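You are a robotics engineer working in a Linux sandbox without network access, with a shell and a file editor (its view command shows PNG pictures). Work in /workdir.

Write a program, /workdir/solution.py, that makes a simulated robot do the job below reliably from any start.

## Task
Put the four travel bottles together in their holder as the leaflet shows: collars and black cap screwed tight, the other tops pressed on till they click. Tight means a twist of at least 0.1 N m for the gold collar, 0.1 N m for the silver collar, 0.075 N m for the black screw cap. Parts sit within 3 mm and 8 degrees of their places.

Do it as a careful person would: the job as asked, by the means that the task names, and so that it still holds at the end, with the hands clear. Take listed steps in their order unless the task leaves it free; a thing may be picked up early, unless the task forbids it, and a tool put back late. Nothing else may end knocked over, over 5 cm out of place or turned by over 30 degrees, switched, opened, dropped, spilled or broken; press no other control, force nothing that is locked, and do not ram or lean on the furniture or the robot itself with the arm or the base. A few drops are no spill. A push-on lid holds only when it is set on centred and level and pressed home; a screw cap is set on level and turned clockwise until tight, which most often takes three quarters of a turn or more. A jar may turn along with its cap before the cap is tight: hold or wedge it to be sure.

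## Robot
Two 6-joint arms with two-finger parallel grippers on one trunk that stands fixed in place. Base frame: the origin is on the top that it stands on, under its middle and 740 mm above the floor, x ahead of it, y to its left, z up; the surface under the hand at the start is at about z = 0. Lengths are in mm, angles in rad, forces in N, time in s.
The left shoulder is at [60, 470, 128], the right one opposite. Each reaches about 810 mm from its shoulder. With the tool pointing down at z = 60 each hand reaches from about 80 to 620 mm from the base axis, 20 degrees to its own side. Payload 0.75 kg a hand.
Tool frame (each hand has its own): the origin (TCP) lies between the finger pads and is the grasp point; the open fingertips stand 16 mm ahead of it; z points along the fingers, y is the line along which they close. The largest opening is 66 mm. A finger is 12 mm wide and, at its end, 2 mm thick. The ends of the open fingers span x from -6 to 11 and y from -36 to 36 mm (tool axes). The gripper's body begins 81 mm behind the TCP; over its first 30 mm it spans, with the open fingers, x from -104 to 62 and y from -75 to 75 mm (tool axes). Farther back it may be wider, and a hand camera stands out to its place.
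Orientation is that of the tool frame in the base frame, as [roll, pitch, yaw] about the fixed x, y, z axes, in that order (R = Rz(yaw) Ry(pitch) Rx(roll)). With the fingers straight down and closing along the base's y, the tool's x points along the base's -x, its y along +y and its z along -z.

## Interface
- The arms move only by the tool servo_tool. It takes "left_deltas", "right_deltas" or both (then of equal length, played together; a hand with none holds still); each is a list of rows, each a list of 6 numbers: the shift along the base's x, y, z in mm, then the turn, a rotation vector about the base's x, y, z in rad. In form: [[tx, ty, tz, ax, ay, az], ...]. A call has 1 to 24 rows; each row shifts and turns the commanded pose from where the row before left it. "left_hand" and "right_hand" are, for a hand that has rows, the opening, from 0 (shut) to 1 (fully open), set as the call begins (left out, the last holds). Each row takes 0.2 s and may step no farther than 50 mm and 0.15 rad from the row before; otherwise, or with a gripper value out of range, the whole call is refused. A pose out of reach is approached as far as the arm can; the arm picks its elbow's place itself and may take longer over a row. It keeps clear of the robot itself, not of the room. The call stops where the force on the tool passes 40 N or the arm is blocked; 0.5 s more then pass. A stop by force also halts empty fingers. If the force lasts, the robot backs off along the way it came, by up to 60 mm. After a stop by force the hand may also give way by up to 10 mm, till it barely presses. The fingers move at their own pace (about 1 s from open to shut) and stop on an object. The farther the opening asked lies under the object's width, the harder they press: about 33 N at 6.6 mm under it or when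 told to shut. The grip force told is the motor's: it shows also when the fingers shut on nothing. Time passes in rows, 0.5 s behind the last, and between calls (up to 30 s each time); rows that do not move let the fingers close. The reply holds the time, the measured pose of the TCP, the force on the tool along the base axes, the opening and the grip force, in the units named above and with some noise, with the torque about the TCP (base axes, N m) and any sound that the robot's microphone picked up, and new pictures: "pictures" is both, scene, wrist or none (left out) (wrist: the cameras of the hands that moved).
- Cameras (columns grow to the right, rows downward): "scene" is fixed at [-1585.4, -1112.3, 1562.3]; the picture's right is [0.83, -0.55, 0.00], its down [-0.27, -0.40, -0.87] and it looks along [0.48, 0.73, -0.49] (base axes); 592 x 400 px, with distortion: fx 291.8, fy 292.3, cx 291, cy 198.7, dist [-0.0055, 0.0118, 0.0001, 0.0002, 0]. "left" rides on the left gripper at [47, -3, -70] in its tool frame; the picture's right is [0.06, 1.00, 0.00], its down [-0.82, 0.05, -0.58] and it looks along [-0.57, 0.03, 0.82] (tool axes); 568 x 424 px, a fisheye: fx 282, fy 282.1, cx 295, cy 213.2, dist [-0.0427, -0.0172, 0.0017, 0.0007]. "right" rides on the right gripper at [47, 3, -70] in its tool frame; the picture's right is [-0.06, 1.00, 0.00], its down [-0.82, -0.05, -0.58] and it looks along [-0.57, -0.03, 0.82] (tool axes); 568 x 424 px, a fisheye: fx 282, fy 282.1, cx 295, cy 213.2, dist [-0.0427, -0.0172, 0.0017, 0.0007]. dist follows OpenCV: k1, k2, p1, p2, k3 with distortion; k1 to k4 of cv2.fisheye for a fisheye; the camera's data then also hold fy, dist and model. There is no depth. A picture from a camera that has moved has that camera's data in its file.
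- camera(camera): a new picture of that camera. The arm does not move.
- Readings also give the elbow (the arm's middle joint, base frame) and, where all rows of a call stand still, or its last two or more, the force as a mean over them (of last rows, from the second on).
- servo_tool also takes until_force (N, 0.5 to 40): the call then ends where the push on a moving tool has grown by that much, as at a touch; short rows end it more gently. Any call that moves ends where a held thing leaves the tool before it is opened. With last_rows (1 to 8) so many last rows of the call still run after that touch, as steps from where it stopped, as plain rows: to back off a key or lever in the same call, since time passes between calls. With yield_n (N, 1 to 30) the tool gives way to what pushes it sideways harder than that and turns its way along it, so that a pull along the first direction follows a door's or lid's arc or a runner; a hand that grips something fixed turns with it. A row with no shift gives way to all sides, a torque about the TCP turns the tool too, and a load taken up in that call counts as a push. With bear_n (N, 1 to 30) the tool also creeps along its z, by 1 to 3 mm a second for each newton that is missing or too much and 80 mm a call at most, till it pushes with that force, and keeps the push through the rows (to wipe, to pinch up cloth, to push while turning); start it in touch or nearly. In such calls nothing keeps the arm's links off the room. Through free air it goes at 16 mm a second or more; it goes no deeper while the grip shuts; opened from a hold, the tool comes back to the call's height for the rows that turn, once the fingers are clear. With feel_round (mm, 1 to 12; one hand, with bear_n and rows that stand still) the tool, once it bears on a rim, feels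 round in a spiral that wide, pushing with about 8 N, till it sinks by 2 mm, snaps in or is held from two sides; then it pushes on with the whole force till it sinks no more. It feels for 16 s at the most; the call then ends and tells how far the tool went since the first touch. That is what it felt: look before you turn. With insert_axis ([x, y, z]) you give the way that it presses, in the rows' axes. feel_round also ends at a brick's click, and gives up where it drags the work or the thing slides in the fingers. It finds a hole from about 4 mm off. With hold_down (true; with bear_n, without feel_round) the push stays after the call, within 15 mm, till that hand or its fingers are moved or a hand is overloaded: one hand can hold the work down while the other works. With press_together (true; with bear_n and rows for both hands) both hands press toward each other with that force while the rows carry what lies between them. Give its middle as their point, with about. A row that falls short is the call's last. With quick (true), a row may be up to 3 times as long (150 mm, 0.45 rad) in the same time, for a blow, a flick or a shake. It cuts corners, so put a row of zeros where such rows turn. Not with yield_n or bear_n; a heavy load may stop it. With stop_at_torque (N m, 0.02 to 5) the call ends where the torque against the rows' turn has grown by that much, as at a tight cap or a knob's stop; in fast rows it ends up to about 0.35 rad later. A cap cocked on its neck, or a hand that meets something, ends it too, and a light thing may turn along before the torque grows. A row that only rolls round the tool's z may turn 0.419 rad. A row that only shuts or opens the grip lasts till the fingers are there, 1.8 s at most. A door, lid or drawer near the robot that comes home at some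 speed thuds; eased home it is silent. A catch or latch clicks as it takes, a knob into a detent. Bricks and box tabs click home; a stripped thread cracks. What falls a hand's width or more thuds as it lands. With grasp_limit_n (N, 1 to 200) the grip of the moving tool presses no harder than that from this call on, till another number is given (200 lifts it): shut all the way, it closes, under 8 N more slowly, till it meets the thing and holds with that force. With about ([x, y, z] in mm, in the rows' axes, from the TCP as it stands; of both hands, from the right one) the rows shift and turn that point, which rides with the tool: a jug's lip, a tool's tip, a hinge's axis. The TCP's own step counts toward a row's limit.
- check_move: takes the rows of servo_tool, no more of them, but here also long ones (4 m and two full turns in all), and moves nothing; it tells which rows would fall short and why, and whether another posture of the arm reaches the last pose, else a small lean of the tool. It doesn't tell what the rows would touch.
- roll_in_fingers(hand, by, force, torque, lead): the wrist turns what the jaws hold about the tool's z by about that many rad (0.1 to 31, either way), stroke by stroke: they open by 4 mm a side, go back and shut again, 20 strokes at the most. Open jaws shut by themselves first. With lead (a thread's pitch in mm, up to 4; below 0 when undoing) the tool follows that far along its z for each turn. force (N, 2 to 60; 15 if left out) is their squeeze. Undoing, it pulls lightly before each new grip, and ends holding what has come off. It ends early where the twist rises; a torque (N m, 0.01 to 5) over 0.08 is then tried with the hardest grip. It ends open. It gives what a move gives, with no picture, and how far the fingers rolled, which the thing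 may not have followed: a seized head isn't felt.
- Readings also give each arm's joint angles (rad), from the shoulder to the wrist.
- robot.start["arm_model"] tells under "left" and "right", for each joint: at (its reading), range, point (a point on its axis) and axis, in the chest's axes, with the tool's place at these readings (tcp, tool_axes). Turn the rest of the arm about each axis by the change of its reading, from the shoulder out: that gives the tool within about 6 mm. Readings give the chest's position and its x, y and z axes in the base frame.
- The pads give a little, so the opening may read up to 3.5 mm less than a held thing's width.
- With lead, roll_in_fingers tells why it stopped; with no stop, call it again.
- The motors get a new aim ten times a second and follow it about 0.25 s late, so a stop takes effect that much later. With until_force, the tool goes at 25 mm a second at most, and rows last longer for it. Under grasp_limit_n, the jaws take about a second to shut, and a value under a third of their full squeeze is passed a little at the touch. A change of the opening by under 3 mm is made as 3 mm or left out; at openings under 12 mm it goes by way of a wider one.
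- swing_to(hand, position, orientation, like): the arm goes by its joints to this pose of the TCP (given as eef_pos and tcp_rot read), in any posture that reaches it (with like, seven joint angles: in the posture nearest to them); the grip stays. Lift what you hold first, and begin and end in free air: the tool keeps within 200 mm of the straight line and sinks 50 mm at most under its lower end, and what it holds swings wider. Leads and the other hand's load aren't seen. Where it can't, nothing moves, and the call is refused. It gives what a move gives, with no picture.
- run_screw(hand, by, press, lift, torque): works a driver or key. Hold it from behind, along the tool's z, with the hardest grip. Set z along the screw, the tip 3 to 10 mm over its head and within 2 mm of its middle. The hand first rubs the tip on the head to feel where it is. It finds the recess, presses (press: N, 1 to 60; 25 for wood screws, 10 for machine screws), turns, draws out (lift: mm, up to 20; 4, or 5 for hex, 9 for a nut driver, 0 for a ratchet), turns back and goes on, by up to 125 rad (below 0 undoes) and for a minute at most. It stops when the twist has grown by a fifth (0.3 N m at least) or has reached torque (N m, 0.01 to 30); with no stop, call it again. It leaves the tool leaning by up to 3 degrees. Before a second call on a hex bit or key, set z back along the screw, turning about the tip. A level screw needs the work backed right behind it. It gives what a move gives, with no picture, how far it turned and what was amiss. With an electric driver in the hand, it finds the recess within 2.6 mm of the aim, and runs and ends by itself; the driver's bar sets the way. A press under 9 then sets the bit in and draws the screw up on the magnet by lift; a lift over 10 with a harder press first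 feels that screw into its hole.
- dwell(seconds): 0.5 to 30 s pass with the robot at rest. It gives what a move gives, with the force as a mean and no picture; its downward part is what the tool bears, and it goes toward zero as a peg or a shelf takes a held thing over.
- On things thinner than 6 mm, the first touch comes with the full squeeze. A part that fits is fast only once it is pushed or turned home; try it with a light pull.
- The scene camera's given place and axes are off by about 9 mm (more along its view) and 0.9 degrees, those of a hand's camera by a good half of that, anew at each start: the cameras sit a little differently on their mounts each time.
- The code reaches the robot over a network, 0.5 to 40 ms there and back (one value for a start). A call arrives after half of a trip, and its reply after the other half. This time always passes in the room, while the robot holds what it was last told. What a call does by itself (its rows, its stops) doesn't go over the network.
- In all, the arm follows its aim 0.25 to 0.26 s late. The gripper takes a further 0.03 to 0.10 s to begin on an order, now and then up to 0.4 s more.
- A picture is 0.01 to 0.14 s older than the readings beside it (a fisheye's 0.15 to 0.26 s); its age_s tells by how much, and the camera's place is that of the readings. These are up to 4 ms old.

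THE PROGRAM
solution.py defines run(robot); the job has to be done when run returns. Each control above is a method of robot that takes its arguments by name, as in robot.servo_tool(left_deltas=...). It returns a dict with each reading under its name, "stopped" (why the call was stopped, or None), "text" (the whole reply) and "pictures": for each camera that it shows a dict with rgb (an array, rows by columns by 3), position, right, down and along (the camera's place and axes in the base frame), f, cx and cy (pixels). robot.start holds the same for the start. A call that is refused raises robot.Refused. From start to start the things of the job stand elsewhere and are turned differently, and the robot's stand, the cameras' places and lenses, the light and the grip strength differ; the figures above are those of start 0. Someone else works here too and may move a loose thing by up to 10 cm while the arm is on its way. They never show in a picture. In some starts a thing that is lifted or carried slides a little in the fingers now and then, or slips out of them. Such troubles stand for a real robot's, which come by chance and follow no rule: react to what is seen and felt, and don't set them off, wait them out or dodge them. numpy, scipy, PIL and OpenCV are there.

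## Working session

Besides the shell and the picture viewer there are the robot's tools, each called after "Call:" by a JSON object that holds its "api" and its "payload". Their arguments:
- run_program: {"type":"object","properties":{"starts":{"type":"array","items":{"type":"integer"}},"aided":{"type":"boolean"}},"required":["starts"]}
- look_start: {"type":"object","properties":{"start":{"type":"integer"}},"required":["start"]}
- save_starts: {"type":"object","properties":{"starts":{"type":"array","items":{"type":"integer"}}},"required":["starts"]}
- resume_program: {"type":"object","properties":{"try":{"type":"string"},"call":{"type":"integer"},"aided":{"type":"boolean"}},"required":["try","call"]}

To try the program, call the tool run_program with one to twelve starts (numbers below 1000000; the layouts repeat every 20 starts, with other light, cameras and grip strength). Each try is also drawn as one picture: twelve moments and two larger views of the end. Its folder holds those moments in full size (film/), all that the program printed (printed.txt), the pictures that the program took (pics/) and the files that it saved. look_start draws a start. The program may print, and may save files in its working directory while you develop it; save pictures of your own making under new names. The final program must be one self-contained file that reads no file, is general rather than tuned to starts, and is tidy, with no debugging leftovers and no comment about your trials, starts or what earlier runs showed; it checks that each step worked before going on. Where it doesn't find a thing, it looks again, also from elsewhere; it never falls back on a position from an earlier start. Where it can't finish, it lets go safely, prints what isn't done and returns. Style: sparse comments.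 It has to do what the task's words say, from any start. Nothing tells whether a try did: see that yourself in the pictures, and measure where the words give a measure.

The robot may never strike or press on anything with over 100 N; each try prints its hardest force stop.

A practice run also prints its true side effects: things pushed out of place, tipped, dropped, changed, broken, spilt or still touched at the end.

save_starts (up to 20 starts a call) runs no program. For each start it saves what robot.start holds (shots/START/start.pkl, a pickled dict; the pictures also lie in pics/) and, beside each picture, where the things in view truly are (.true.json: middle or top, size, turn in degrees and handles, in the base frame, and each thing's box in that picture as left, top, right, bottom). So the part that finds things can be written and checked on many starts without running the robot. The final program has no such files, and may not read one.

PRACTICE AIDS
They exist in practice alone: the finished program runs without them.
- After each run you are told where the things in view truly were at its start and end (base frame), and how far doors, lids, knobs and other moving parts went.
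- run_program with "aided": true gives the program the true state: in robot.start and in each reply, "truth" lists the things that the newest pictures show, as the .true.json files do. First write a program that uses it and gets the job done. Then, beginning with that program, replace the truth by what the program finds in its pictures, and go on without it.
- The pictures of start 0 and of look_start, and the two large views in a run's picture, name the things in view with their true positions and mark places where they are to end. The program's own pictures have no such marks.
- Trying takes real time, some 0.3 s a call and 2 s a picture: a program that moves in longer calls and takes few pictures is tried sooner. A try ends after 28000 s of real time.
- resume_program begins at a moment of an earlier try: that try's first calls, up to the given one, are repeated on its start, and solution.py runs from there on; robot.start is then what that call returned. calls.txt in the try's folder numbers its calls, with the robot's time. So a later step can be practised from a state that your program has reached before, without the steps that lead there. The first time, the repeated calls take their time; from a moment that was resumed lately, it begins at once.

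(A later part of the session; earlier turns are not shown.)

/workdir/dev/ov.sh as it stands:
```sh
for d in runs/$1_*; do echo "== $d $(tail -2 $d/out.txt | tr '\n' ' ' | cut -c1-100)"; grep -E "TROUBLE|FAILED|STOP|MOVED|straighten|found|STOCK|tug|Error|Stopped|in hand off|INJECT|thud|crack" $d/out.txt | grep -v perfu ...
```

Call:
{"api": "run_program", "payload": {"starts": [80,81,82,85,86,87,88,89,71,72,74,77], "aided": true}}

```text
start 80: the program ran to its end; ended at 909 s after 526 calls; force stops 0; side effects: none; picture: runs/028_start80/film.png
truly, at the start (base frame, mm): spray bottle middle [425.0, -16.0, 37.0], turned 166.0 degrees; dropper bottle middle [235.0, 13.0, 34.0], turned 124.0 degrees; roller bottle middle [357.0, -87.0, 37.0], turned -92.0 degrees; dabber bottle middle [369.0, 64.0, 27.0], turned -19.0 degrees; spray pump middle [350.0, -303.0, 51.0], turned -90.0 degrees; pipette middle [350.0, -348.0, 49.0], turned -90.0 degrees; gold collar middle [553.0, -352.0, 7.0], turned 139.0 degrees; spray head middle [127.0, -56.0, 7.0], turned -122.0 degrees; blue cap middle [403.0, -427.0, 17.0], turned 68.0 degrees; silver collar middle [383.0, 147.0, 7.0], turned -143.0 degrees; red bulb middle [427.0, -186.0, 9.0], turned -10.0 degrees; roller ball middle [455.0, -284.0, 7.0], turned -92.0 degrees; black screw cap middle [347.0, -191.0, 11.0], turned -135.0 degrees; glass stopper middle [350.0, -438.0, 64.0], turned -90.0 degrees; bottle leaflet middle [599.0, -80.0, 133.0], turned -90.0 degrees
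truly, at the end (base frame, mm): spray bottle middle [290.0, 10.0, 45.0], turned -180.0 degrees; dropper bottle middle [290.0, -55.0, 42.0], turned 89.0 degrees; roller bottle middle [290.0, -113.0, 45.0], turned -91.0 degrees; dabber bottle middle [290.0, -171.0, 35.0], turned 0.0 degrees; spray pump middle [291.0, 10.0, 63.0], turned -74.0 degrees; pipette middle [290.0, -54.0, 55.0], turned -76.0 degrees; gold collar middle [290.0, 10.0, 80.0], turned -139.0 degrees; blue cap middle [290.0, 10.0, 98.0], turned -51.0 degrees; silver collar middle [290.0, -55.0, 74.0], turned -7.0 degrees; red bulb middle [290.0, -54.0, 98.0], turned 152.0 degrees; black screw cap middle [290.0, -113.0, 87.0], turned 16.0 degrees; glass stopper middle [290.0, -171.0, 56.0], turned -45.0 degrees

start 81: the program ran to its end; ended at 750 s after 392 calls; force stops 0; side effects: none; picture: runs/028_start81/film.png
truly, at the start (base frame, mm): spray bottle middle [237.0, 236.0, 37.0], turned 9.0 degrees; dropper bottle middle [324.0, 422.0, 34.0], turned 172.0 degrees; roller bottle middle [450.0, 288.0, 37.0], turned -4.0 degrees; dabber bottle middle [144.0, -2.0, 27.0], turned 150.0 degrees; spray pump middle [350.0, -153.0, 51.0], turned -90.0 degrees; pipette middle [350.0, -198.0, 49.0], turned -90.0 degrees; gold collar middle [129.0, 94.0, 7.0], turned -98.0 degrees; blue cap middle [359.0, 56.0, 17.0], turned -77.0 degrees; silver collar middle [436.0, -53.0, 7.0], turned -11.0 degrees; red bulb middle [295.0, 356.0, 9.0], turned 115.0 degrees; roller ball middle [259.0, -166.0, 7.0], turned 84.0 degrees; black screw cap middle [125.0, -336.0, 11.0], turned -167.0 degrees; glass stopper middle [350.0, -288.0, 64.0], turned -90.0 degrees; bottle leaflet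 middle [603.0, -15.0, 133.0], turned -89.0 degrees; perfume box middle [670.0, -340.0, 63.0], turned -89.0 degrees
truly, at the end (base frame, mm): spray bottle middle [290.0, 160.0, 45.0], turned 0.0 degrees; dropper bottle middle [290.0, 95.0, 42.0], turned 90.0 degrees; roller bottle middle [290.0, 37.0, 45.0], turned 0.0 degrees; dabber bottle middle [290.0, -21.0, 35.0], turned 180.0 degrees; spray pump middle [290.0, 160.0, 63.0], turned 44.0 degrees; pipette middle [290.0, 95.0, 55.0], turned 108.0 degrees; gold collar middle [290.0, 160.0, 80.0], turned 109.0 degrees; spray head middle [65.0, -132.0, 7.0], turned -83.0 degrees; blue cap middle [359.0, 56.0, 17.0], turned -77.0 degrees; silver collar middle [290.0, 95.0, 74.0], turned 137.0 degrees; roller ball middle [290.0, 37.0, 86.0], turned 178.0 degrees; black screw cap middle [125.0, -336.0, 11.0], turned -167.0 degrees; glass stopper middle [290.0, -21.0, 56.0], turned -75.0 degrees

start 82: the program ran to its end; ended at 940 s after 543 calls; force stops 0; side effects: none; picture: runs/028_start82/film.png
truly, at the start (base frame, mm): spray bottle middle [124.0, 193.0, 37.0], turned 160.0 degrees; dropper bottle middle [123.0, -6.0, 34.0], turned 22.0 degrees; roller bottle middle [375.0, 295.0, 37.0], turned 6.0 degrees; dabber bottle middle [279.0, 296.0, 27.0], turned 120.0 degrees; spray pump middle [300.0, -203.0, 51.0], turned -90.0 degrees; pipette middle [300.0, -248.0, 49.0], turned -90.0 degrees; gold collar middle [227.0, -419.0, 7.0], turned 127.0 degrees; spray head middle [265.0, -333.0, 7.0], turned -33.0 degrees; blue cap middle [176.0, -305.0, 17.0], turned -57.0 degrees; silver collar middle [373.0, 25.0, 7.0], turned 80.0 degrees; red bulb middle [368.0, 104.0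, 9.0], turned -15.0 degrees; roller ball middle [173.0, -77.0, 7.0], turned -85.0 degrees; black screw cap middle [403.0, -162.0, 11.0], turned -134.0 degrees; glass stopper middle [300.0, -338.0, 64.0], turned -90.0 degrees; bottle leaflet middle [540.0, 95.0, 133.0], turned -93.0 degrees
truly, at the end (base frame, mm): spray bottle middle [240.0, 110.0, 45.0], turned -180.0 degrees; dropper bottle middle [240.0, 44.0, 42.0], turned 0.0 degrees; roller bottle middle [240.0, -13.0, 45.0], turned -1.0 degrees; dabber bottle middle [240.0, -71.0, 35.0], turned 90.0 degrees; blue cap middle [240.0, 110.0, 98.0], turned -180.0 degrees; silver collar middle [240.0, 44.0, 74.0], turned -123.0 degrees; red bulb middle [239.0, 44.0, 98.0], turned -57.0 degrees; perfume box middle [620.0, -468.0, 63.0], turned -92.0 degrees; perfume box middle [620.0, -546.0, 55.0], turned -88.0 degrees; perfume box middle [620.0, -390.0, 63.0], turned -89.0 degrees

start 85: the program ran to its end; ended at 969 s after 561 calls; force stops 0; side effects: none; picture: runs/028_start85/film.png
truly, at the start (base frame, mm): spray bottle middle [395.0, 60.0, 37.0], turned -126.0 degrees; dropper bottle middle [187.0, 201.0, 34.0], turned 22.0 degrees; roller bottle middle [149.0, 330.0, 37.0], turned 144.0 degrees; dabber bottle middle [193.0, 26.0, 27.0], turned -110.0 degrees; spray pump middle [350.0, -253.0, 51.0], turned -90.0 degrees; pipette middle [350.0, -298.0, 49.0], turned -90.0 degrees; gold collar middle [170.0, -27.0, 7.0], turned 89.0 degrees; spray head middle [177.0, -143.0, 7.0], turned -149.0 degrees; blue cap middle [369.0, -156.0, 17.0], turned 167.0 degrees; silver collar middle [306.0, 243.0, 7.0], turned -10.0 degrees; red bulb middle [247.0, 181.0,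 9.0], turned -49.0 degrees; roller ball middle [247.0, -352.0, 7.0], turned -45.0 degrees; black screw cap middle [496.0, -345.0, 11.0], turned -32.0 degrees; glass stopper middle [350.0, -388.0, 64.0], turned -90.0 degrees; bottle leaflet middle [573.0, -69.0, 133.0], turned -87.0 degrees
truly, at the end (base frame, mm): spray bottle middle [290.0, 59.0, 45.0], turned 180.0 degrees; dropper bottle middle [290.0, -5.0, 42.0], turned -90.0 degrees; roller bottle middle [290.0, -63.0, 45.0], turned -2.0 degrees; dabber bottle middle [290.0, -120.0, 35.0], turned -89.0 degrees; blue cap middle [290.0, 59.0, 98.0], turned 173.0 degrees; silver collar middle [290.0, -5.0, 74.0], turned 153.0 degrees; red bulb middle [289.0, -5.0, 98.0], turned 66.0 degrees; black screw cap middle [290.0, -63.0, 87.0], turned 124.0 degrees; glass stopper middle [290.0, -120.0, 56.0], turned -45.0 degrees

start 86: the program ran to its end; ended at 1050 s after 622 calls; force stops 0; side effects: none; picture: runs/028_start86/film.png
truly, at the start (base frame, mm): spray bottle middle [265.0, 157.0, 37.0], turned -113.0 degrees; dropper bottle middle [86.0, 183.0, 34.0], turned 123.0 degrees; roller bottle middle [304.0, -22.0, 37.0], turned 84.0 degrees; dabber bottle middle [301.0, 44.0, 27.0], turned -1.0 degrees; spray pump middle [300.0, -303.0, 51.0], turned -90.0 degrees; pipette middle [300.0, -348.0, 49.0], turned -90.0 degrees; gold collar middle [344.0, -226.0, 7.0], turned -143.0 degrees; spray head middle [292.0, -94.0, 7.0], turned -52.0 degrees; blue cap middle [167.0, -215.0, 17.0], turned 140.0 degrees; silver collar middle [311.0, 229.0, 7.0], turned 138.0 degrees; red bulb middle [355.0, -67.0, 9.0], turned -129.0 degrees; roller ball middle [174.0, -274.0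, 7.0], turned 47.0 degrees; black screw cap middle [157.0, -10.0, 11.0], turned -95.0 degrees; glass stopper middle [300.0, -438.0, 64.0], turned -90.0 degrees; bottle leaflet middle [518.0, 14.0, 133.0], turned -86.0 degrees
truly, at the end (base frame, mm): spray bottle middle [240.0, 10.0, 45.0], turned -90.0 degrees; dropper bottle middle [240.0, -55.0, 42.0], turned 180.0 degrees; roller bottle middle [240.0, -113.0, 45.0], turned 91.0 degrees; dabber bottle middle [240.0, -171.0, 35.0], turned 0.0 degrees; spray pump middle [241.0, 10.0, 63.0], turned -23.0 degrees; gold collar middle [240.0, 10.0, 80.0], turned 55.0 degrees; blue cap middle [240.0, 10.0, 98.0], turned 125.0 degrees; silver collar middle [240.0, -55.0, 74.0], turned -60.0 degrees; red bulb middle [240.0, -55.0, 98.0], turned 45.0 degrees; black screw cap middle [240.0, -113.0, 87.0], turned 142.0 degrees; glass stopper middle [240.0, -171.0, 56.0], turned -29.0 degrees; perfume box middle [620.0, -490.0, 63.0], turned -89.0 degrees; perfume box middle [620.0, -568.0, 63.0], turned -92.0 degrees

start 87: the program ran to its end; ended at 1882 s after 814 calls; force stops 0; side effects: none; picture: runs/028_start87/film.png
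truly, at the start (base frame, mm): spray bottle middle [295.0, 356.0, 37.0], turned 131.0 degrees; dropper bottle middle [353.0, 4.0, 34.0], turned -24.0 degrees; roller bottle middle [179.0, 307.0, 37.0], turned -55.0 degrees; dabber bottle middle [239.0, -101.0, 27.0], turned 12.0 degrees; spray pump middle [350.0, -253.0, 51.0], turned -90.0 degrees; pipette middle [350.0, -298.0, 49.0], turned -90.0 degrees; gold collar middle [225.0, -354.0, 7.0], turned 102.0 degrees; spray head middle [392.0, -303.0, 7.0], turned -63.0 degrees; blue cap middle [387.0, -195.0, 17.0], turned 100.0 degrees; silver collar middle [178.0, -95.0, 7.0], turned 170.0 degrees; red bulb middle [239.0, 102.0, 9.0], turned 158.0 degrees; roller ball middle [406.0, -94.0, 7.0], turned -123.0 degrees; black screw cap middle [239.0, -43.0, 11.0], turned 84.0 degrees; glass stopper middle [350.0, -388.0, 64.0], turned -90.0 degrees; bottle leaflet middle [575.0, 5.0, 133.0], turned -83.0 degrees; perfume box middle [670.0, -440.0, 63.0], turned -89.0 degrees
truly, at the end (base frame, mm): spray bottle middle [410.0, 63.0, 18.0], turned 42.0 degrees; dropper bottle middle [290.0, -5.0, 42.0], turned 0.0 degrees; roller bottle middle [290.0, -63.0, 45.0], turned -91.0 degrees; dabber bottle middle [289.0, -120.0, 35.0], turned 0.0 degrees; spray pump middle [427.0, 70.0, 18.0], turned -65.0 degrees; pipette middle [290.0, -5.0, 55.0], turned -76.0 degrees; gold collar middle [442.0, 78.0, 18.0], turned 115.0 degrees; spray head middle [466.0, 93.0, 21.0], turned -55.0 degrees; blue cap middle [387.0, -195.0, 17.0], turned 100.0 degrees; silver collar middle [290.0, -5.0, 74.0], turned 3.0 degrees; red bulb middle [239.0, 102.0, 9.0], turned 158.0 degrees; black screw cap middle [290.0, -63.0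, 87.0], turned -24.0 degrees; glass stopper middle [289.0, -120.0, 56.0], turned -46.0 degrees

start 88: the program ran to its end; ended at 930 s after 526 calls; force stops 0; side effects: none; picture: runs/028_start88/film.png
truly, at the start (base frame, mm): spray bottle middle [199.0, 188.0, 37.0], turned -68.0 degrees; dropper bottle middle [181.0, 358.0, 34.0], turned -105.0 degrees; roller bottle middle [237.0, 64.0, 37.0], turned -87.0 degrees; dabber bottle middle [376.0, 214.0, 27.0], turned 151.0 degrees; gold collar middle [355.0, 44.0, 7.0], turned 55.0 degrees; spray head middle [220.0, -126.0, 7.0], turned -124.0 degrees; blue cap middle [259.0, -253.0, 17.0], turned 12.0 degrees; silver collar middle [421.0, 311.0, 7.0], turned 65.0 degrees; red bulb middle [317.0, 166.0, 9.0], turned 34.0 degrees; roller ball middle [222.0, -102.0, 7.0], turned 180.0 degrees; black screw cap middle [183.0, -405.0, 11.0], turned 60.0 degrees; glass stopper middle [350.0, -388.0, 64.0], turned -90.0 degrees; bottle leaflet middle [523.0, -36.0, 133.0], turned -91.0 degrees
truly, at the end (base frame, mm): spray bottle middle [290.0, 60.0, 45.0], turned -90.0 degrees; dropper bottle middle [290.0, -5.0, 42.0], turned 180.0 degrees; roller bottle middle [290.0, -63.0, 45.0], turned -91.0 degrees; dabber bottle middle [290.0, -120.0, 35.0], turned 179.0 degrees; gold collar middle [290.0, 60.0, 80.0], turned 170.0 degrees; blue cap middle [290.0, 60.0, 98.0], turned -178.0 degrees; silver collar middle [290.0, -5.0, 74.0], turned -151.0 degrees; red bulb middle [290.0, -5.0, 98.0], turned 23.0 degrees; black screw cap middle [290.0, -63.0, 87.0], turned 141.0 degrees; glass stopper middle [290.0, -120.0, 56.0], turned -62.0 degrees

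start 89: the program ran to its end; ended at 931 s after 556 calls; force stops 0; side effects: none; picture: runs/028_start89/film.png
truly, at the start (base frame, mm): spray bottle middle [264.0, 329.0, 37.0], turned -110.0 degrees; dropper bottle middle [364.0, 298.0, 34.0], turned -175.0 degrees; roller bottle middle [413.0, 318.0, 37.0], turned 10.0 degrees; dabber bottle middle [342.0, 232.0, 27.0], turned -107.0 degrees; spray pump middle [350.0, -153.0, 51.0], turned -90.0 degrees; spray head middle [107.0, -185.0, 7.0], turned 35.0 degrees; blue cap middle [369.0, 51.0, 17.0], turned -127.0 degrees; silver collar middle [419.0, 130.0, 7.0], turned -37.0 degrees; red bulb middle [212.0, 227.0, 9.0], turned 33.0 degrees; roller ball middle [441.0, 23.0, 7.0], turned -140.0 degrees; black screw cap middle [277.0, -231.0, 11.0], turned -104.0 degrees; glass stopper middle [350.0, -288.0, 64.0], turned -90.0 degrees; bottle leaflet middle [580.0, 50.0, 133.0], turned -94.0 degrees
truly, at the end (base frame, mm): spray bottle middle [290.0, 159.0, 45.0], turned -90.0 degrees; dropper bottle middle [290.0, 95.0, 42.0], turned 180.0 degrees; roller bottle middle [290.0, 37.0, 45.0], turned -1.0 degrees; dabber bottle middle [290.0, -21.0, 35.0], turned -90.0 degrees; blue cap middle [290.0, 159.0, 98.0], turned 14.0 degrees; silver collar middle [290.0, 95.0, 74.0], turned 68.0 degrees; black screw cap middle [290.0, 37.0, 87.0], turned 136.0 degrees; glass stopper middle [290.0, -21.0, 56.0], turned -75.0 degrees

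start 71: the program ran to its end; ended at 928 s after 538 calls; force stops 0; side effects: none; picture: runs/028_start71/film.png
truly, at the start (base frame, mm): spray bottle middle [231.0, 231.0, 37.0], turned 109.0 degrees; dropper bottle middle [83.0, 89.0, 34.0], turned 32.0 degrees; roller bottle middle [472.0, 44.0, 37.0], turned 58.0 degrees; dabber bottle middle [325.0, 447.0, 27.0], turned 22.0 degrees; spray pump middle [350.0, -203.0, 51.0], turned -90.0 degrees; pipette middle [350.0, -248.0, 49.0], turned -90.0 degrees; gold collar middle [186.0, -67.0, 7.0], turned 95.0 degrees; spray head middle [299.0, -326.0, 7.0], turned -137.0 degrees; blue cap middle [421.0, -102.0, 17.0], turned -173.0 degrees; silver collar middle [342.0, -38.0, 7.0], turned 165.0 degrees; red bulb middle [342.0, 45.0, 9.0], turned 143.0 degrees; roller ball middle [458.0, -197.0, 7.0], turned -122.0 degrees; black screw cap middle [172.0, -261.0, 11.0], turned -123.0 degrees; glass stopper middle [350.0, -338.0, 64.0], turned -90.0 degrees; bottle leaflet middle [602.0, 22.0, 133.0], turned -91.0 degrees
truly, at the end (base frame, mm): spray bottle middle [290.0, 110.0, 45.0], turned 90.0 degrees; dropper bottle middle [290.0, 45.0, 42.0], turned -90.0 degrees; roller bottle middle [290.0, -13.0, 45.0], turned -1.0 degrees; dabber bottle middle [290.0, -71.0, 35.0], turned 0.0 degrees; blue cap middle [290.0, 110.0, 98.0], turned 179.0 degrees; silver collar middle [290.0, 45.0, 74.0], turned -156.0 degrees; red bulb middle [289.0, 46.0, 98.0], turned 152.0 degrees; black screw cap middle [290.0, -13.0, 87.0], turned -49.0 degrees; glass stopper middle [290.0, -71.0, 56.0], turned -44.0 degrees

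start 72: the program ran to its end; ended at 878 s after 513 calls; force stops 0; side effects: none; picture: runs/028_start72/film.png
truly, at the start (base frame, mm): spray bottle middle [211.0, 337.0, 37.0], turned 132.0 degrees; dropper bottle middle [372.0, 242.0, 34.0], turned 95.0 degrees; roller bottle middle [324.0, 101.0, 37.0], turned -160.0 degrees; dabber bottle middle [342.0, -55.0, 27.0], turned 150.0 degrees; spray pump middle [300.0, -303.0, 51.0], turned -90.0 degrees; pipette middle [300.0, -348.0, 49.0], turned -90.0 degrees; gold collar middle [374.0, -253.0, 7.0], turned 103.0 degrees; spray head middle [389.0, -4.0, 7.0], turned 115.0 degrees; blue cap middle [226.0, -489.0, 17.0], turned -172.0 degrees; silver collar middle [337.0, 36.0, 7.0], turned 142.0 degrees; red bulb middle [156.0, -59.0, 9.0], turned 63.0 degrees; roller ball middle [287.0, -112.0, 7.0], turned 44.0 degrees; black screw cap middle [248.0, -270.0, 11.0], turned -142.0 degrees; glass stopper middle [300.0, -438.0, 64.0], turned -90.0 degrees; bottle leaflet middle [549.0, -80.0, 133.0], turned -90.0 degrees
truly, at the end (base frame, mm): spray bottle middle [240.0, 10.0, 45.0], turned 90.0 degrees; dropper bottle middle [240.0, -55.0, 42.0], turned 89.0 degrees; roller bottle middle [240.0, -114.0, 45.0], turned 179.0 degrees; dabber bottle middle [240.0, -170.0, 35.0], turned -180.0 degrees; gold collar middle [240.0, 10.0, 80.0], turned -54.0 degrees; blue cap middle [240.0, 10.0, 98.0], turned 39.0 degrees; silver collar middle [240.0, -55.0, 74.0], turned -27.0 degrees; red bulb middle [239.0, -55.0, 98.0], turned -39.0 degrees; black screw cap middle [240.0, -114.0, 87.0], turned 147.0 degrees; glass stopper middle [240.0, -170.0, 56.0], turned -16.0 degrees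; perfume box middle [620.0, -490.0, 63.0], turned -89.0 degrees; perfume box middle [620.0, -568.0, 63.0], turned -92.0 degrees

start 74: the program ran to its end; ended at 1126 s after 670 calls; force stops 0; side effects: none; picture: runs/028_start74/film.png
truly, at the start (base frame, mm): spray bottle middle [267.0, 322.0, 37.0], turned -32.0 degrees; dropper bottle middle [208.0, 148.0, 34.0], turned 59.0 degrees; roller bottle middle [396.0, -71.0, 37.0], turned 175.0 degrees; dabber bottle middle [352.0, 63.0, 27.0], turned -130.0 degrees; spray pump middle [350.0, -253.0, 51.0], turned -90.0 degrees; pipette middle [350.0, -298.0, 49.0], turned -90.0 degrees; gold collar middle [255.0, -439.0, 7.0], turned 122.0 degrees; spray head middle [354.0, -69.0, 7.0], turned 146.0 degrees; blue cap middle [297.0, -291.0, 17.0], turned -118.0 degrees; silver collar middle [312.0, 201.0, 7.0], turned -179.0 degrees; red bulb middle [358.0, 305.0, 9.0], turned -157.0 degrees; roller ball middle [163.0, -169.0, 7.0], turned -148.0 degrees; black screw cap middle [201.0, -94.0, 11.0], turned 76.0 degrees; glass stopper middle [350.0, -388.0, 64.0], turned -90.0 degrees; bottle leaflet middle [599.0, -30.0, 133.0], turned -90.0 degrees
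truly, at the end (base frame, mm): spray bottle middle [290.0, 60.0, 45.0], turned -90.0 degrees; dropper bottle middle [290.0, -5.0, 42.0], turned 90.0 degrees; roller bottle middle [290.0, -64.0, 45.0], turned 179.0 degrees; dabber bottle middle [290.0, -121.0, 35.0], turned -90.0 degrees; blue cap middle [290.0, 60.0, 98.0], turned 152.0 degrees; black screw cap middle [290.0, -64.0, 87.0], turned -13.0 degrees; glass stopper middle [290.0, -121.0, 56.0], turned -20.0 degrees

start 77: the program ran to its end; ended at 963 s after 553 calls; force stops 0; side effects: none; picture: runs/028_start77/film.png
truly, at the start (base frame, mm): spray bottle middle [379.0, 246.0, 37.0], turned -92.0 degrees; dropper bottle middle [195.0, 217.0, 34.0], turned 75.0 degrees; roller bottle middle [326.0, 194.0, 37.0], turned -64.0 degrees; dabber bottle middle [218.0, 301.0, 27.0], turned -123.0 degrees; spray pump middle [300.0, -152.0, 51.0], turned -90.0 degrees; pipette middle [300.0, -197.0, 49.0], turned -90.0 degrees; gold collar middle [332.0, -67.0, 7.0], turned 40.0 degrees; spray head middle [425.0, -97.0, 7.0], turned 172.0 degrees; blue cap middle [83.0, -66.0, 17.0], turned -142.0 degrees; silver collar middle [157.0, 347.0, 7.0], turned -176.0 degrees; red bulb middle [352.0, 13.0, 9.0], turned -141.0 degrees; roller ball middle [205.0, -81.0, 7.0], turned -2.0 degrees; black screw cap middle [192.0, 18.0, 11.0], turned 92.0 degrees; glass stopper middle [300.0, -287.0, 64.0], turned -90.0 degrees; perfume box middle [620.0, -418.0, 63.0], turned -92.0 degrees; perfume box middle [620.0, -496.0, 55.0], turned -88.0 degrees
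truly, at the end (base frame, mm): spray bottle middle [240.0, 160.0, 45.0], turned -90.0 degrees; dropper bottle middle [240.0, 95.0, 42.0], turned 90.0 degrees; roller bottle middle [240.0, 37.0, 45.0], turned -91.0 degrees; dabber bottle middle [239.0, -20.0, 35.0], turned -180.0 degrees; blue cap middle [240.0, 160.0, 98.0], turned 165.0 degrees; silver collar middle [240.0, 95.0, 74.0], turned 75.0 degrees; black screw cap middle [240.0, 37.0, 87.0], turned -152.0 degrees; glass stopper middle [239.0, -20.0, 56.0], turned -46.0 degrees; perfume box middle [620.0, -496.0, 55.0], turned -88.0 degrees; perfume box middle [620.0, -418.0, 63.0], turned -92.0 degrees; perfume box middle [620.0, -340.0, 63.0], turned -89.0 degrees
```

```bash
cd /workdir; bash dev/ov.sh 028 16
```

```text
== runs/028_start71 [537 924s] ALL DONE cpu 41.784983874 
[73] in hand off [-2.2 0. -1.7] 1deg [289 -73 z49 tilt2] (289 -72 z49 yaw7 tilt1)
[74] in hand off [-2.2 0. -1.7] 1deg [290 -69 z30 tilt0] (291 -68 z29 yaw-1 tilt1)
[170] in hand off [-1.1 -0.2 2.4] 2deg [288 -71 z66 tilt1] (289 -71 z66 yaw-44 tilt0)
[173] in hand off [-1.1 -0.2 2.3] 2deg [289 -71 z33 tilt0] (290 -71 z33 yaw-44 tilt2)
[187] in hand off [ 0.1 -0. 4. ] 1deg [288 110 z119 tilt0] (290 111 z118 yaw106 tilt2)
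[188] in hand off [-0.3 -0. 4.7] 1deg [288 111 z109 tilt0] (290 112 z108 yaw106 tilt2)
[190] in hand off [-0.6 -0. 5.2] 1deg [289 110 z88 tilt0] (291 111 z88 yaw106 tilt2)
[193] in hand off [-0.2 -0. 4.4] 7deg [288 110 z89 tilt8] (290 112 z85 yaw106 tilt10)
[365] in hand off [ 4.2 -0. 5.5] 1deg [289 -16 z118 tilt0] (290 -15 z118 yaw132 tilt1)
[366] in hand off [ 4.2 -0. 5.4] 1deg [289 -15 z102 tilt0] (290 -13 z102 yaw132 tilt1)
[368] in hand off [ 4.2 -0. 5.3] 1deg [288 -14 z90 tilt0] (290 -13 z90 yaw132 tilt1)
[453] in hand off [ 0.7 0.1 -2.5] 0deg [286 106 z127 tilt0] (289 107 z126 yaw-62 tilt0)
[454] in hand off [ 0.8 0.1 -2.5] 0deg [288 109 z112 tilt0] (290 110 z110 yaw-62 tilt0)
[510] in hand off [3.2 0. 3.6] 0deg [282 108 z130 tilt0] (285 109 z129 yaw178 tilt0)
[511] in hand off [3.2 0. 3.6] 0deg [288 108 z118 tilt0] (291 109 z118 yaw178 tilt0)
[519] in hand off [3.2 0. 3.6] 0deg [288 108 z92 tilt1] (290 109 z92 yaw179 tilt1)
== runs/028_start72 [512 874s] ALL DONE cpu 44.179439202 
[94] in hand off [-1.9 -0.1 2.6] 1deg [237 12 z85 tilt1] (240 8 z85 yaw-15 tilt1)
[96] in hand off [-2. -0.1 2.8] 1deg [237 12 z34 tilt1] (240 8 z36 yaw-15 tilt0)
[124] in hand off [ 2.4 -0. 1.6] 1deg [237 -112 z96 tilt0] (241 -113 z94 yaw45 tilt1)
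[125] in hand off [ 2.3 -0. 1.7] 1deg [237 -112 z87 tilt0] (241 -113 z86 yaw45 tilt0)
[337] in hand off [-2.4 0. 5.2] 1deg [236 -112 z117 tilt1] (241 -113 z117 yaw-31 tilt0)
[338] in hand off [-2.6 0. 5.5] 1deg [237 -112 z101 tilt1] (242 -113 z101 yaw-31 tilt1)
[340] in hand off [-2.7 0. 5.7] 2deg [236 -112 z86 tilt0] (242 -114 z87 yaw-32 tilt1)
[494] in hand off [-2. 0.1 3.6] 1deg [235 9 z134 tilt1] (240 9 z135 yaw38 tilt0)
[495] in hand off [-2. 0. 3.7] 1deg [236 10 z119 tilt1] (241 9 z118 yaw37 tilt0)
[497] in hand off [-2.1 0. 3.8] 1deg [236 10 z92 tilt0] (241 10 z91 yaw36 tilt1)
== runs/028_start74 [669 1122s] ALL DONE cpu 48.890931888 
[351] in hand off [-1. -0.1 2.9] 1deg [288 -62 z116 tilt1] (291 -64 z116 yaw166 tilt1)
[352] in hand off [-0.9 -0.1 2.9] 1deg [287 -63 z101 tilt0] (290 -65 z100 yaw166 tilt1)
[355] in hand off [-0.9 -0.1 2.9] 1deg [287 -62 z87 tilt0] (291 -64 z86 yaw165 tilt1)
 MOVED 459 red bulb [358.0, 305.0, 9.0] [402.0, 334.0, 9.0] -157.0 154.0 88
[459] TROUBLE Lost('not where it was') F[ 0 -1 4] op 66.1 0N
[461] found red bulb 0.77 [398 337 z9 tilt90] (402 334 z-1 yaw154 tilt88)
[498] in hand off [-2.7 0. -1.6] 3deg [284 60 z132 tilt3] (288 58 z130 yaw180 tilt180)
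[499] in hand off [-2.7 0. -1.6] 3deg [285 60 z118 tilt0] (291 59 z117 yaw180 tilt177)
[503] in hand off [-1.7 -0.1 -3.1] 3deg [286 61 z119 tilt6] (292 60 z115 yaw179 tilt173)
[507] in hand off [-1.5 -0.3 -2.3] 6deg [285 60 z117 tilt2] (289 59 z115 yaw178 tilt179)
[512] in hand off [-1.6 -0.4 -3.3] 6deg [286 60 z119 tilt0] (290 58 z116 yaw178 tilt178)
[517] in hand off [-1.5 -0.5 -2.3] 7deg [288 60 z123 tilt1] (291 58 z121 yaw177 tilt175)
[526] in hand off [-1.7 -0.3 -4.6] 8deg [284 62 z119 tilt0] (287 60 z118 yaw178 tilt178)
[533] in hand off [-1.9 -0.3 -5.7] 9deg [283 60 z117 tilt1] (288 58 z114 yaw178 tilt178)
[537] in hand off [-2.6 -0.4 -7.5] 14deg [286 62 z119 tilt6] (291 59 z115 yaw178 tilt172)
[544] in hand off [-2.1 -0.5 -7.4] 12deg [284 59 z115 tilt2] (288 57 z112 yaw178 tilt177)
== runs/028_start77 [552 960s] ALL DONE cpu 65.313779758 
 MOVED 509 blue cap [83.0, -66.0, 17.0] [32.0, -110.0, 17.0] -142.0 128.0 90
[510] TROUBLE Lost('not where it was') F[1 1 4] op 65.7 0N
[512] found blue cap 0.87 [24 -110 z17 tilt90] (32 -110 z0 yaw128 tilt90)
[518] TROUBLE Trouble('no clear way') F[ 1 0 -7] op 32.4 33N
== runs/028_start80 [525 905s] ALL DONE cpu 47.652064905 
[28] found gold collar 0.83 [554 -345 z-0 tilt0] (553 -352 z0 yaw139 tilt0)
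[349] in hand off [-1.2 -0.1 3.1] 1deg [166 36 z32 tilt91] (168 32 z18 yaw180 tilt90)
== runs/028_start81 Stopped (no way to grip it). Not in place: black screw cap, spray head, red bulb, blue cap cpu 39.79
[32] in hand off [-1.9 0. -2.4] 0deg [291 157 z45 tilt0] (290 160 z45 yaw0 tilt1)
[33] in hand off [-1.9 0. -2.5] 0deg [290 158 z30 tilt0] (289 161 z30 yaw0 tilt1)
 MOVED 77 dabber bottle [144.0, -2.0, 27.0] [143.0, -68.0, 27.0] 150.0 150.0 0
[77] TROUBLE Lost('not where it was') F[-1 -1 4] op 34.4 0N
[79] found dabber bottle 0.74 [142 -70 z-0 tilt0] (143 -68 z0 yaw150 tilt0)
 MOVED 147 roller ball [259.0, -166.0, 7.0] [255.0, -167.0, 7.0] 84.0 175.0 90
[151] in hand off [-2.5 0.2 1.4] 1deg [292 35 z85 tilt0] (292 38 z83 yaw177 tilt1)
[349] TROUBLE Lost('no way to grip it') F[3 1 4] op 65.9 0N
[352] found black screw cap 0.87 [123 -337 z11 tilt90] (125 -336 z0 yaw-167 tilt90)
[354] TROUBLE Lost('no way to grip it') F[2 2 3] op 65.9 0N
[357] found black screw cap 0.86 [124 -337 z11 tilt90] (125 -336 z0 yaw-167 tilt90)
[359] TROUBLE Lost('no way to grip it') F[2 3 3] op 65.9 0N
[362] found black screw cap 0.87 [123 -337 z11 tilt90] (125 -336 z0 yaw-167 tilt90)
[364] TROUBLE Lost('no way to grip it') F[0 2 4] op 65.9 0N
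[367] found black screw cap 0.86 [124 -337 z11 tilt90] (125 -336 z0 yaw-167 tilt90)
[369] TROUBLE Lost('no way to grip it') F[3 4 2] op 65.9 0N
== runs/028_start82 [542 936s] ALL DONE cpu 46.874014988 
== runs/028_start85 [560 965s] ALL DONE cpu 40.914827833000004 
 STOP 46 servo_tool stopped in row 5 (left hand): the held thing left the tool; the commanded pose is now the measured one
[46] TROUBLE Trouble('not in the fingers') F[-1 0 1] op 0.0 26N
[48] found dropper bottle 0.80 [173 157 z19 tilt90] (168 157 z-1 yaw-23 tilt90)
[63] in hand off [-1.6 -0.1 -2. ] 1deg [296 -5 z40 tilt1] (291 -6 z40 yaw-90 tilt1)
[64] in hand off [-1.6 -0.1 -2. ] 1deg [295 -4 z26 tilt0] (291 -5 z27 yaw-89 tilt0)
[117] in hand off [-0.6 -0.2 3.1] 2deg [296 61 z81 tilt1] (290 59 z82 yaw-75 tilt1)
[123] in hand off [-0.8 -0.3 3.4] 2deg [295 61 z34 tilt0] (289 59 z36 yaw-75 tilt2)
[380] in hand off [ 3.5 -0. 4.5] 1deg [296 -63 z115 tilt0] (291 -63 z115 yaw-53 tilt0)
[381] in hand off [ 3.5 -0. 4.5] 1deg [297 -63 z101 tilt0] (291 -63 z101 yaw-53 tilt0)
[385] in hand off [ 3.5 -0. 4.5] 1deg [295 -63 z87 tilt0] (290 -63 z87 yaw-54 tilt0)
[503] TROUBLE Trouble('missed') F[ 0 0 -7] op 35.6 0N
[511] in hand off [-1.7 -0. 2.4] 0deg [296 -3 z111 tilt0] (292 -3 z111 yaw60 tilt2)
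[512] in hand off [-1.7 0. 2.5] 1deg [295 -5 z98 tilt0] (291 -4 z98 yaw61 tilt2)
== runs/028_start86 [621 1046s] ALL DONE cpu 53.369070485 
[27] found dropper bottle 0.77 [89 179 z-0 tilt0] (86 183 z0 yaw123 tilt0)
[94] in hand off [-0.8 0. 2.7] 0deg [240 7 z100 tilt1] (238 10 z100 yaw-31 tilt1)
[95] in hand off [-1.3 -0. 3.7] 1deg [242 4 z82 tilt1] (240 7 z83 yaw-30 tilt2)
[100] in hand off [-1.4 -0. 3.9] 1deg [241 4 z32 tilt0] (239 7 z33 yaw-30 tilt1)
[203] TROUBLE Trouble('will not go in') F[ 6 -8 -4] op 12.0 29N
[245] in hand off [-0.6 -0.1 2.6] 2deg [240 -175 z66 tilt1] (240 -170 z67 yaw-30 tilt1)
[247] in hand off [-0.7 -0.1 2.7] 2deg [240 -176 z30 tilt0] (239 -171 z31 yaw-30 tilt1)
[446] in hand off [3.7 0. 4.9] 1deg [240 -119 z114 tilt1] (239 -114 z114 yaw-41 tilt1)
[447] in hand off [3.6 0. 4.9] 1deg [241 -118 z100 tilt0] (240 -112 z100 yaw-42 tilt1)
[449] in hand off [3.6 0. 4.9] 1deg [240 -117 z86 tilt0] (240 -112 z86 yaw-42 tilt1)
[564] in hand off [ 2.8 -0. 5.2] 1deg [242 -59 z109 tilt1] (242 -53 z109 yaw47 tilt2)
[565] in hand off [ 2.9 -0. 4.9] 1deg [240 -58 z97 tilt0] (240 -53 z98 yaw46 tilt2)
 MOVED 582 blue cap [167.0, -215.0, 17.0] [220.0, -290.0, 17.0] 140.0 179.0 90
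[582] TROUBLE Lost('not where it was') F[0 1 4] op 66.0 0N
[585] found blue cap 0.87 [219 -294 z17 tilt90] (220 -290 z-2 yaw179 tilt90)
[593] TROUBLE Trouble('missed') F[ 0 0 -6] op 52.0 0N
== runs/028_start87 Stopped (not where it was). Not in place: spray head, red bulb, blue cap cpu 245.856560712 
[87] in hand off [-3.7 -0.4 4.3] 3deg [294 63 z80 tilt2] (289 59 z84 yaw-76 tilt1)
[91] in hand off [-3.9 -0.5 4.5] 3deg [292 61 z36 tilt1] (287 57 z39 yaw-76 tilt3)
[476] in hand off [-1.4 0. -0.2] 12deg [290 58 z126 tilt12] (287 58 z126 yaw131 tilt1)
[477] in hand off [-1.5 -0. 0. ] 11deg [293 58 z106 tilt0] (290 58 z105 yaw131 tilt12)
 STOP 494 servo_tool stopped in row 3 (left hand): the held thing left the tool; the commanded pose is now the measured one
[497] TROUBLE Lost('not where it was') F[ 6 -12 2] op 66.1 0N
[532] NOT found spray head 0.49 False (295 63 z96 yaw133 tilt54)
[545] TROUBLE Lost('not where it was') F[ 7 -11 2] op 65.8 0N
[578] NOT found spray head 0.42 False (295 62 z96 yaw134 tilt54)
[590] TROUBLE Lost('not where it was') F[ 8 -12 2] op 65.8 0N
[593] found spray head 0.70 [413 -181 z-0 tilt0] (295 63 z96 yaw134 tilt54)
[593] TROUBLE Lost('no way to grip it') F[ 2 -3 4] op 65.8 0N
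[628] NOT found spray head 0.48 False (295 63 z96 yaw134 tilt54)
[640] TROUBLE Lost('not where it was') F[ 7 -11 1] op 66.1 0N
[674] NOT found spray head 0.49 False (294 62 z96 yaw135 tilt54)
[686] TROUBLE Lost('not where it was') F[ 7 -11 3] op 65.8 0N
== runs/028_start88 [525 926s] ALL DONE cpu 47.635155385 
[140] in hand off [-1.8 0. 3.5] 0deg [287 -64 z102 tilt1] (290 -63 z102 yaw-36 tilt1)
[141] in hand off [-1.9 -0. 3.8] 0deg [285 -64 z86 tilt0] (289 -64 z86 yaw-36 tilt1)
[359] in hand off [ 5.2 -0. 4.8] 0deg [286 -63 z118 tilt1] (289 -63 z118 yaw-40 tilt1)
[360] in hand off [ 5.3 -0. 4.7] 0deg [286 -63 z103 tilt0] (290 -63 z102 yaw-40 tilt0)
[362] in hand off [ 5.3 -0. 4.7] 0deg [286 -63 z87 tilt0] (290 -63 z87 yaw-40 tilt0)
[468] in hand off [-1. -0.1 3. ] 1deg [286 -4 z112 tilt0] (291 -4 z112 yaw18 tilt2)
[469] in hand off [-1. -0.1 3. ] 1deg [285 -4 z96 tilt0] (290 -4 z96 yaw18 tilt2)
== runs/028_start89 [555 927s] ALL DONE cpu 42.97178114 
 MOVED 109 silver collar [419.0, 130.0, 7.0] [416.0, 76.0, 7.0] -37.0 -36.0 0
[117] in hand off [ 0.5 -0.1 3.1] 0deg [284 38 z98 tilt0] (288 38 z98 yaw-35 tilt0)
[118] in hand off [ 0.3 -0.1 3.4] 0deg [286 39 z88 tilt0] (290 39 z88 yaw-35 tilt1)
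[167] in hand off [1.4 0. 2.9] 1deg [286 160 z123 tilt1] (290 160 z123 yaw155 tilt0)
[168] in hand off [1.3 0. 3.1] 1deg [285 161 z109 tilt0] (290 161 z109 yaw156 tilt1)
[170] in hand off [1.2 0. 3.2] 1deg [286 160 z88 tilt0] (290 161 z87 yaw156 tilt1)
[246] TROUBLE Lost('not where it was') F[ 2 -2 3] op 42.0 0N
[248] found silver collar 0.76 [412 77 z0 tilt0] (416 76 z0 yaw-36 tilt0)
[276] in hand off [-0.6 0.1 -0.1] 0deg [285 95 z82 tilt0] (290 95 z81 yaw-108 tilt5)
[482] in hand off [ 2.2 0.1 -2. ] 1deg [286 159 z126 tilt0] (291 159 z124 yaw-69 tilt1)
[483] in hand off [ 2.2 0. -2. ] 1deg [285 159 z111 tilt0] (291 158 z109 yaw-69 tilt1)
```

```bash
cd /workdir; sed -i 's/|in hand off//' dev/ov.sh; grep -v "unseen" runs/028_start74/out.txt | sed -n '/spray head take/,$p' | sed -E 's/ M\[[^]]*\]//; s/ [0-9]+s\]/]/; s/ +/ /g' | cut -c1-160 | head -70
```

```text
[433] spray head take right -15 [349 -67 z-0 tilt0] (354 -69 z0 yaw146 tilt0)
[445] press False F[ 8 20 5] op 13.3 27N
[448] left [0.4 0.2 5.5] (290 59 z105 yaw-76 tilt1) (290 59 z8 yaw-90 tilt0)
[448] spray head click [286 61 z104 tilt0] (290 59 z105 yaw-76 tilt1)
 TEXT 456 heard: snap
[456] press True F[-1 -1 15] op 6.5 0N
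[458] left FAST [0.4 0.2 0.1] (290 60 z99 yaw-77 tilt3) (290 60 z8 yaw-90 tilt0)
[458] end? [0.91 0.41]
 MOVED 459 red bulb [358.0, 305.0, 9.0] [402.0, 334.0, 9.0] -157.0 154.0 88
[459] TROUBLE Lost('not where it was') F[ 0 -1 4] op 66.1 0N
[461] found red bulb 0.77 [398 337 z9 tilt90] (402 334 z-1 yaw154 tilt88)
[461] end? [0.88 0.47]
[462] end: [0.88 0.47]
[462] red bulb take left 52 [398 337 z9 tilt90] (402 334 z-1 yaw154 tilt88)
[474] press False F[ 0 -2 3] op 16.7 27N
[477] left [-0.1 0. 1.1] (289 -5 z82 yaw-166 tilt0) (290 -5 z8 yaw90 tilt0)
[477] red bulb click [285 -4 z82 tilt0] (289 -5 z82 yaw-166 tilt0)
 TEXT 486 heard: snap
[486] press True F[-6 7 19] op 5.7 0N
[488] left FAST [ 0.2 -0.2 -0.1] (290 -5 z81 yaw-167 tilt0) (290 -5 z8 yaw90 tilt0)
[488] end? [-0.46 -0.89]
[488] end: [-0.46 -0.89]
[488] blue cap take right -52 [294 -290 z17 tilt90] (297 -291 z0 yaw-118 tilt90)
[498] in hand off [-2.7 0. -1.6] 3deg [284 60 z132 tilt3] (288 58 z130 yaw180 tilt180)
[499] in hand off [-2.7 0. -1.6] 3deg [285 60 z118 tilt0] (291 59 z117 yaw180 tilt177)
[502] peck 38 (0, 0) z 37.5 F[ 0 -3 11] op 31.9 27N (289 59 z111 yaw179 tilt174) (290 60 z8 yaw-90 tilt0)
[503] in hand off [-1.7 -0.1 -3.1] 3deg [286 61 z119 tilt6] (292 60 z115 yaw179 tilt173)
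[506] peck 38 (0, 0) z 39.5 F[ 1 -1 11] op 31.9 26N (292 59 z112 yaw178 tilt179) (290 60 z8 yaw-90 tilt0)
[507] in hand off [-1.5 -0.3 -2.3] 6deg [285 60 z117 tilt2] (289 59 z115 yaw178 tilt179)
[511] peck 38 (1, 0) z 37.7 F[ 0 -2 11] op 31.9 26N (288 59 z111 yaw178 tilt178) (290 60 z8 yaw-90 tilt0)
[512] in hand off [-1.6 -0.4 -3.3] 6deg [286 60 z119 tilt0] (290 58 z116 yaw178 tilt178)
[516] peck 38 (-1, 0) z 38.0 F[ 1 -2 13] op 31.5 25N (292 58 z111 yaw177 tilt176) (290 60 z8 yaw-90 tilt0)
[517] in hand off [-1.5 -0.5 -2.3] 7deg [288 60 z123 tilt1] (291 58 z121 yaw177 tilt175)
[525] peck 38 (0, 1) z 37.3 F[ 0 -3 10] op 31.5 25N (287 58 z112 yaw178 tilt178) (290 60 z8 yaw-90 tilt0)
[526] in hand off [-1.7 -0.3 -4.6] 8deg [284 62 z119 tilt0] (287 60 z118 yaw178 tilt178)
[532] peck 38 (0, -1) z 38.0 F[ 2 4 11] op 31.5 24N (289 60 z112 yaw178 tilt179) (290 60 z8 yaw-90 tilt0)
[533] in hand off [-1.9 -0.3 -5.7] 9deg [283 60 z117 tilt1] (288 58 z114 yaw178 tilt178)
[536] peck 38 (2, 0) z 37.1 F[-1 -9 8] op 31.2 24N (285 59 z110 yaw177 tilt174) (290 60 z8 yaw-90 tilt0)
[537] in hand off [-2.6 -0.4 -7.5] 14deg [286 62 z119 tilt6] (291 59 z115 yaw178 tilt172)
[543] peck 38 (-2, 0) z 37.5 F[ 0 -3 9] op 31.2 24N (295 58 z111 yaw177 tilt177) (290 60 z8 yaw-90 tilt0)
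[544] in hand off [-2.1 -0.5 -7.4] 12deg [284 59 z115 tilt2] (288 57 z112 yaw178 tilt177)
[547] peck 38 (0, 2) z 38.6 F[2 1 9] op 30.8 23N (289 55 z112 yaw178 tilt179) (290 60 z8 yaw-90 tilt0)
[548] in hand off [-4.9 -0.7 -4.8] 10deg [284 63 z114 tilt3] (289 60 z117 yaw178 tilt178)
[552] peck 38 (0, -2) z 34.0 F[ 2 3 11] op 30.8 23N (290 60 z111 yaw178 tilt176) (290 60 z8 yaw-90 tilt0)
[553] in hand off [-4.9 -0.7 -4.8] 11deg [283 61 z115 tilt1] (287 58 z116 yaw178 tilt174)
[556] in hand off [-2.7 -0.3 -6.6] 19deg [290 62 z110 tilt10] (290 60 z112 yaw179 tilt179)
[559] peck 12 (0, 0) z 34.4 F[ 4 5 10] op 29.6 26N (290 59 z110 yaw177 tilt168) (291 60 z8 yaw-90 tilt0)
[560] in hand off [ -1.7 -0.8 -11.9] 11deg [287 62 z114 tilt8] (290 59 z110 yaw177 tilt168)
[564] peck 12 (0, 0) z 38.0 F[ 2 6 13] op 29.6 26N (291 59 z110 yaw178 tilt170) (291 60 z8 yaw-90 tilt0)
[565] in hand off [ -1.3 -0.8 -13.7] 0deg [287 62 z114 tilt10] (291 59 z110 yaw178 tilt170)
[569] peck 12 (1, 0) z 38.3 F[ 1 -3 11] op 29.6 26N (291 57 z111 yaw178 tilt177) (290 60 z8 yaw-90 tilt0)
[570] in hand off [ -1.3 -0.8 -13.7] 0deg [288 64 z113 tilt2] (292 61 z112 yaw179 tilt177)
[576] peck 12 (-1, 0) z 36.8 F[ 0 -13 10] op 29.6 24N (295 61 z109 yaw177 tilt171) (290 60 z8 yaw-90 tilt0)
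[577] in hand off [ -1.3 -0.8 -13.7] 0deg [292 64 z110 tilt2] (295 61 z109 yaw178 tilt170)
[581] peck 12 (0, 1) z 34.9 F[ 2 0 12] op 29.3 24N (297 58 z107 yaw-178 tilt166) (290 60 z8 yaw-90 tilt0)
[582] in hand off [ -1.3 -0.8 -13.7] 0deg [294 62 z110 tilt2] (297 59 z108 yaw-178 tilt167)
[587] peck 12 (0, -1) z 37.0 F[ 0 -2 13] op 28.9 24N (290 62 z110 yaw-175 tilt166) (290 61 z8 yaw-90 tilt2)
[588] in hand off [ -1.3 -0.8 -13.7] 0deg [287 63 z110 tilt2] (290 60 z110 yaw-174 tilt166)
[591] peck 12 (2, 0) z 35.9 F[ 1 -1 13] op 28.9 24N (290 60 z109 yaw-174 tilt166) (290 60 z8 yaw-90 tilt0)
[592] in hand off [ -1.3 -0.8 -13.7] 0deg [288 65 z111 tilt2] (291 62 z110 yaw-173 tilt167)
[596] peck 12 (-2, 0) z 34.6 F[ 1 1 12] op 28.9 23N (292 60 z109 yaw-173 tilt166) (290 60 z8 yaw-90 tilt0)
[597] in hand off [ -1.3 -0.8 -13.7] 0deg [289 62 z109 tilt2] (291 60 z109 yaw-172 tilt166)
[602] peck 12 (0, 2) z 35.0 F[ 1 3 13] op 28.9 23N (289 58 z110 yaw-172 tilt166) (290 61 z8 yaw-90 tilt1)
[603] in hand off [ -1.3 -0.8 -13.7] 0deg [288 63 z110 tilt2] (290 61 z111 yaw-171 tilt167)
[608] peck 12 (0, -2) z 33.3 F[-1 -4 14] op 28.9 23N (290 61 z110 yaw-171 tilt166) (290 61 z8 yaw-90 tilt2)
[609] in hand off [ -1.3 -0.8 -13.7] 0deg [287 62 z107 tilt2] (289 60 z110 yaw-171 tilt169)
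[612] peck 12 (3, 0) z 31.7 F[ 0 -4 12] op 28.9 23N (290 58 z109 yaw-171 tilt167) (290 60 z8 yaw-90 tilt0)
[613] in hand off [ -1.3 -0.8 -13.7] 0deg [289 64 z108 tilt2] (291 61 z111 yaw-170 tilt168)
[621] peck 12 (-3, 0) z 31.3 F[ 2 7 14] op 28.5 23N (295 59 z108 yaw-169 tilt163) (290 60 z8 yaw-90 tilt1)
[622] TROUBLE Trouble('will not go in') F[ 0 1 -6] op 28.5 22N
```

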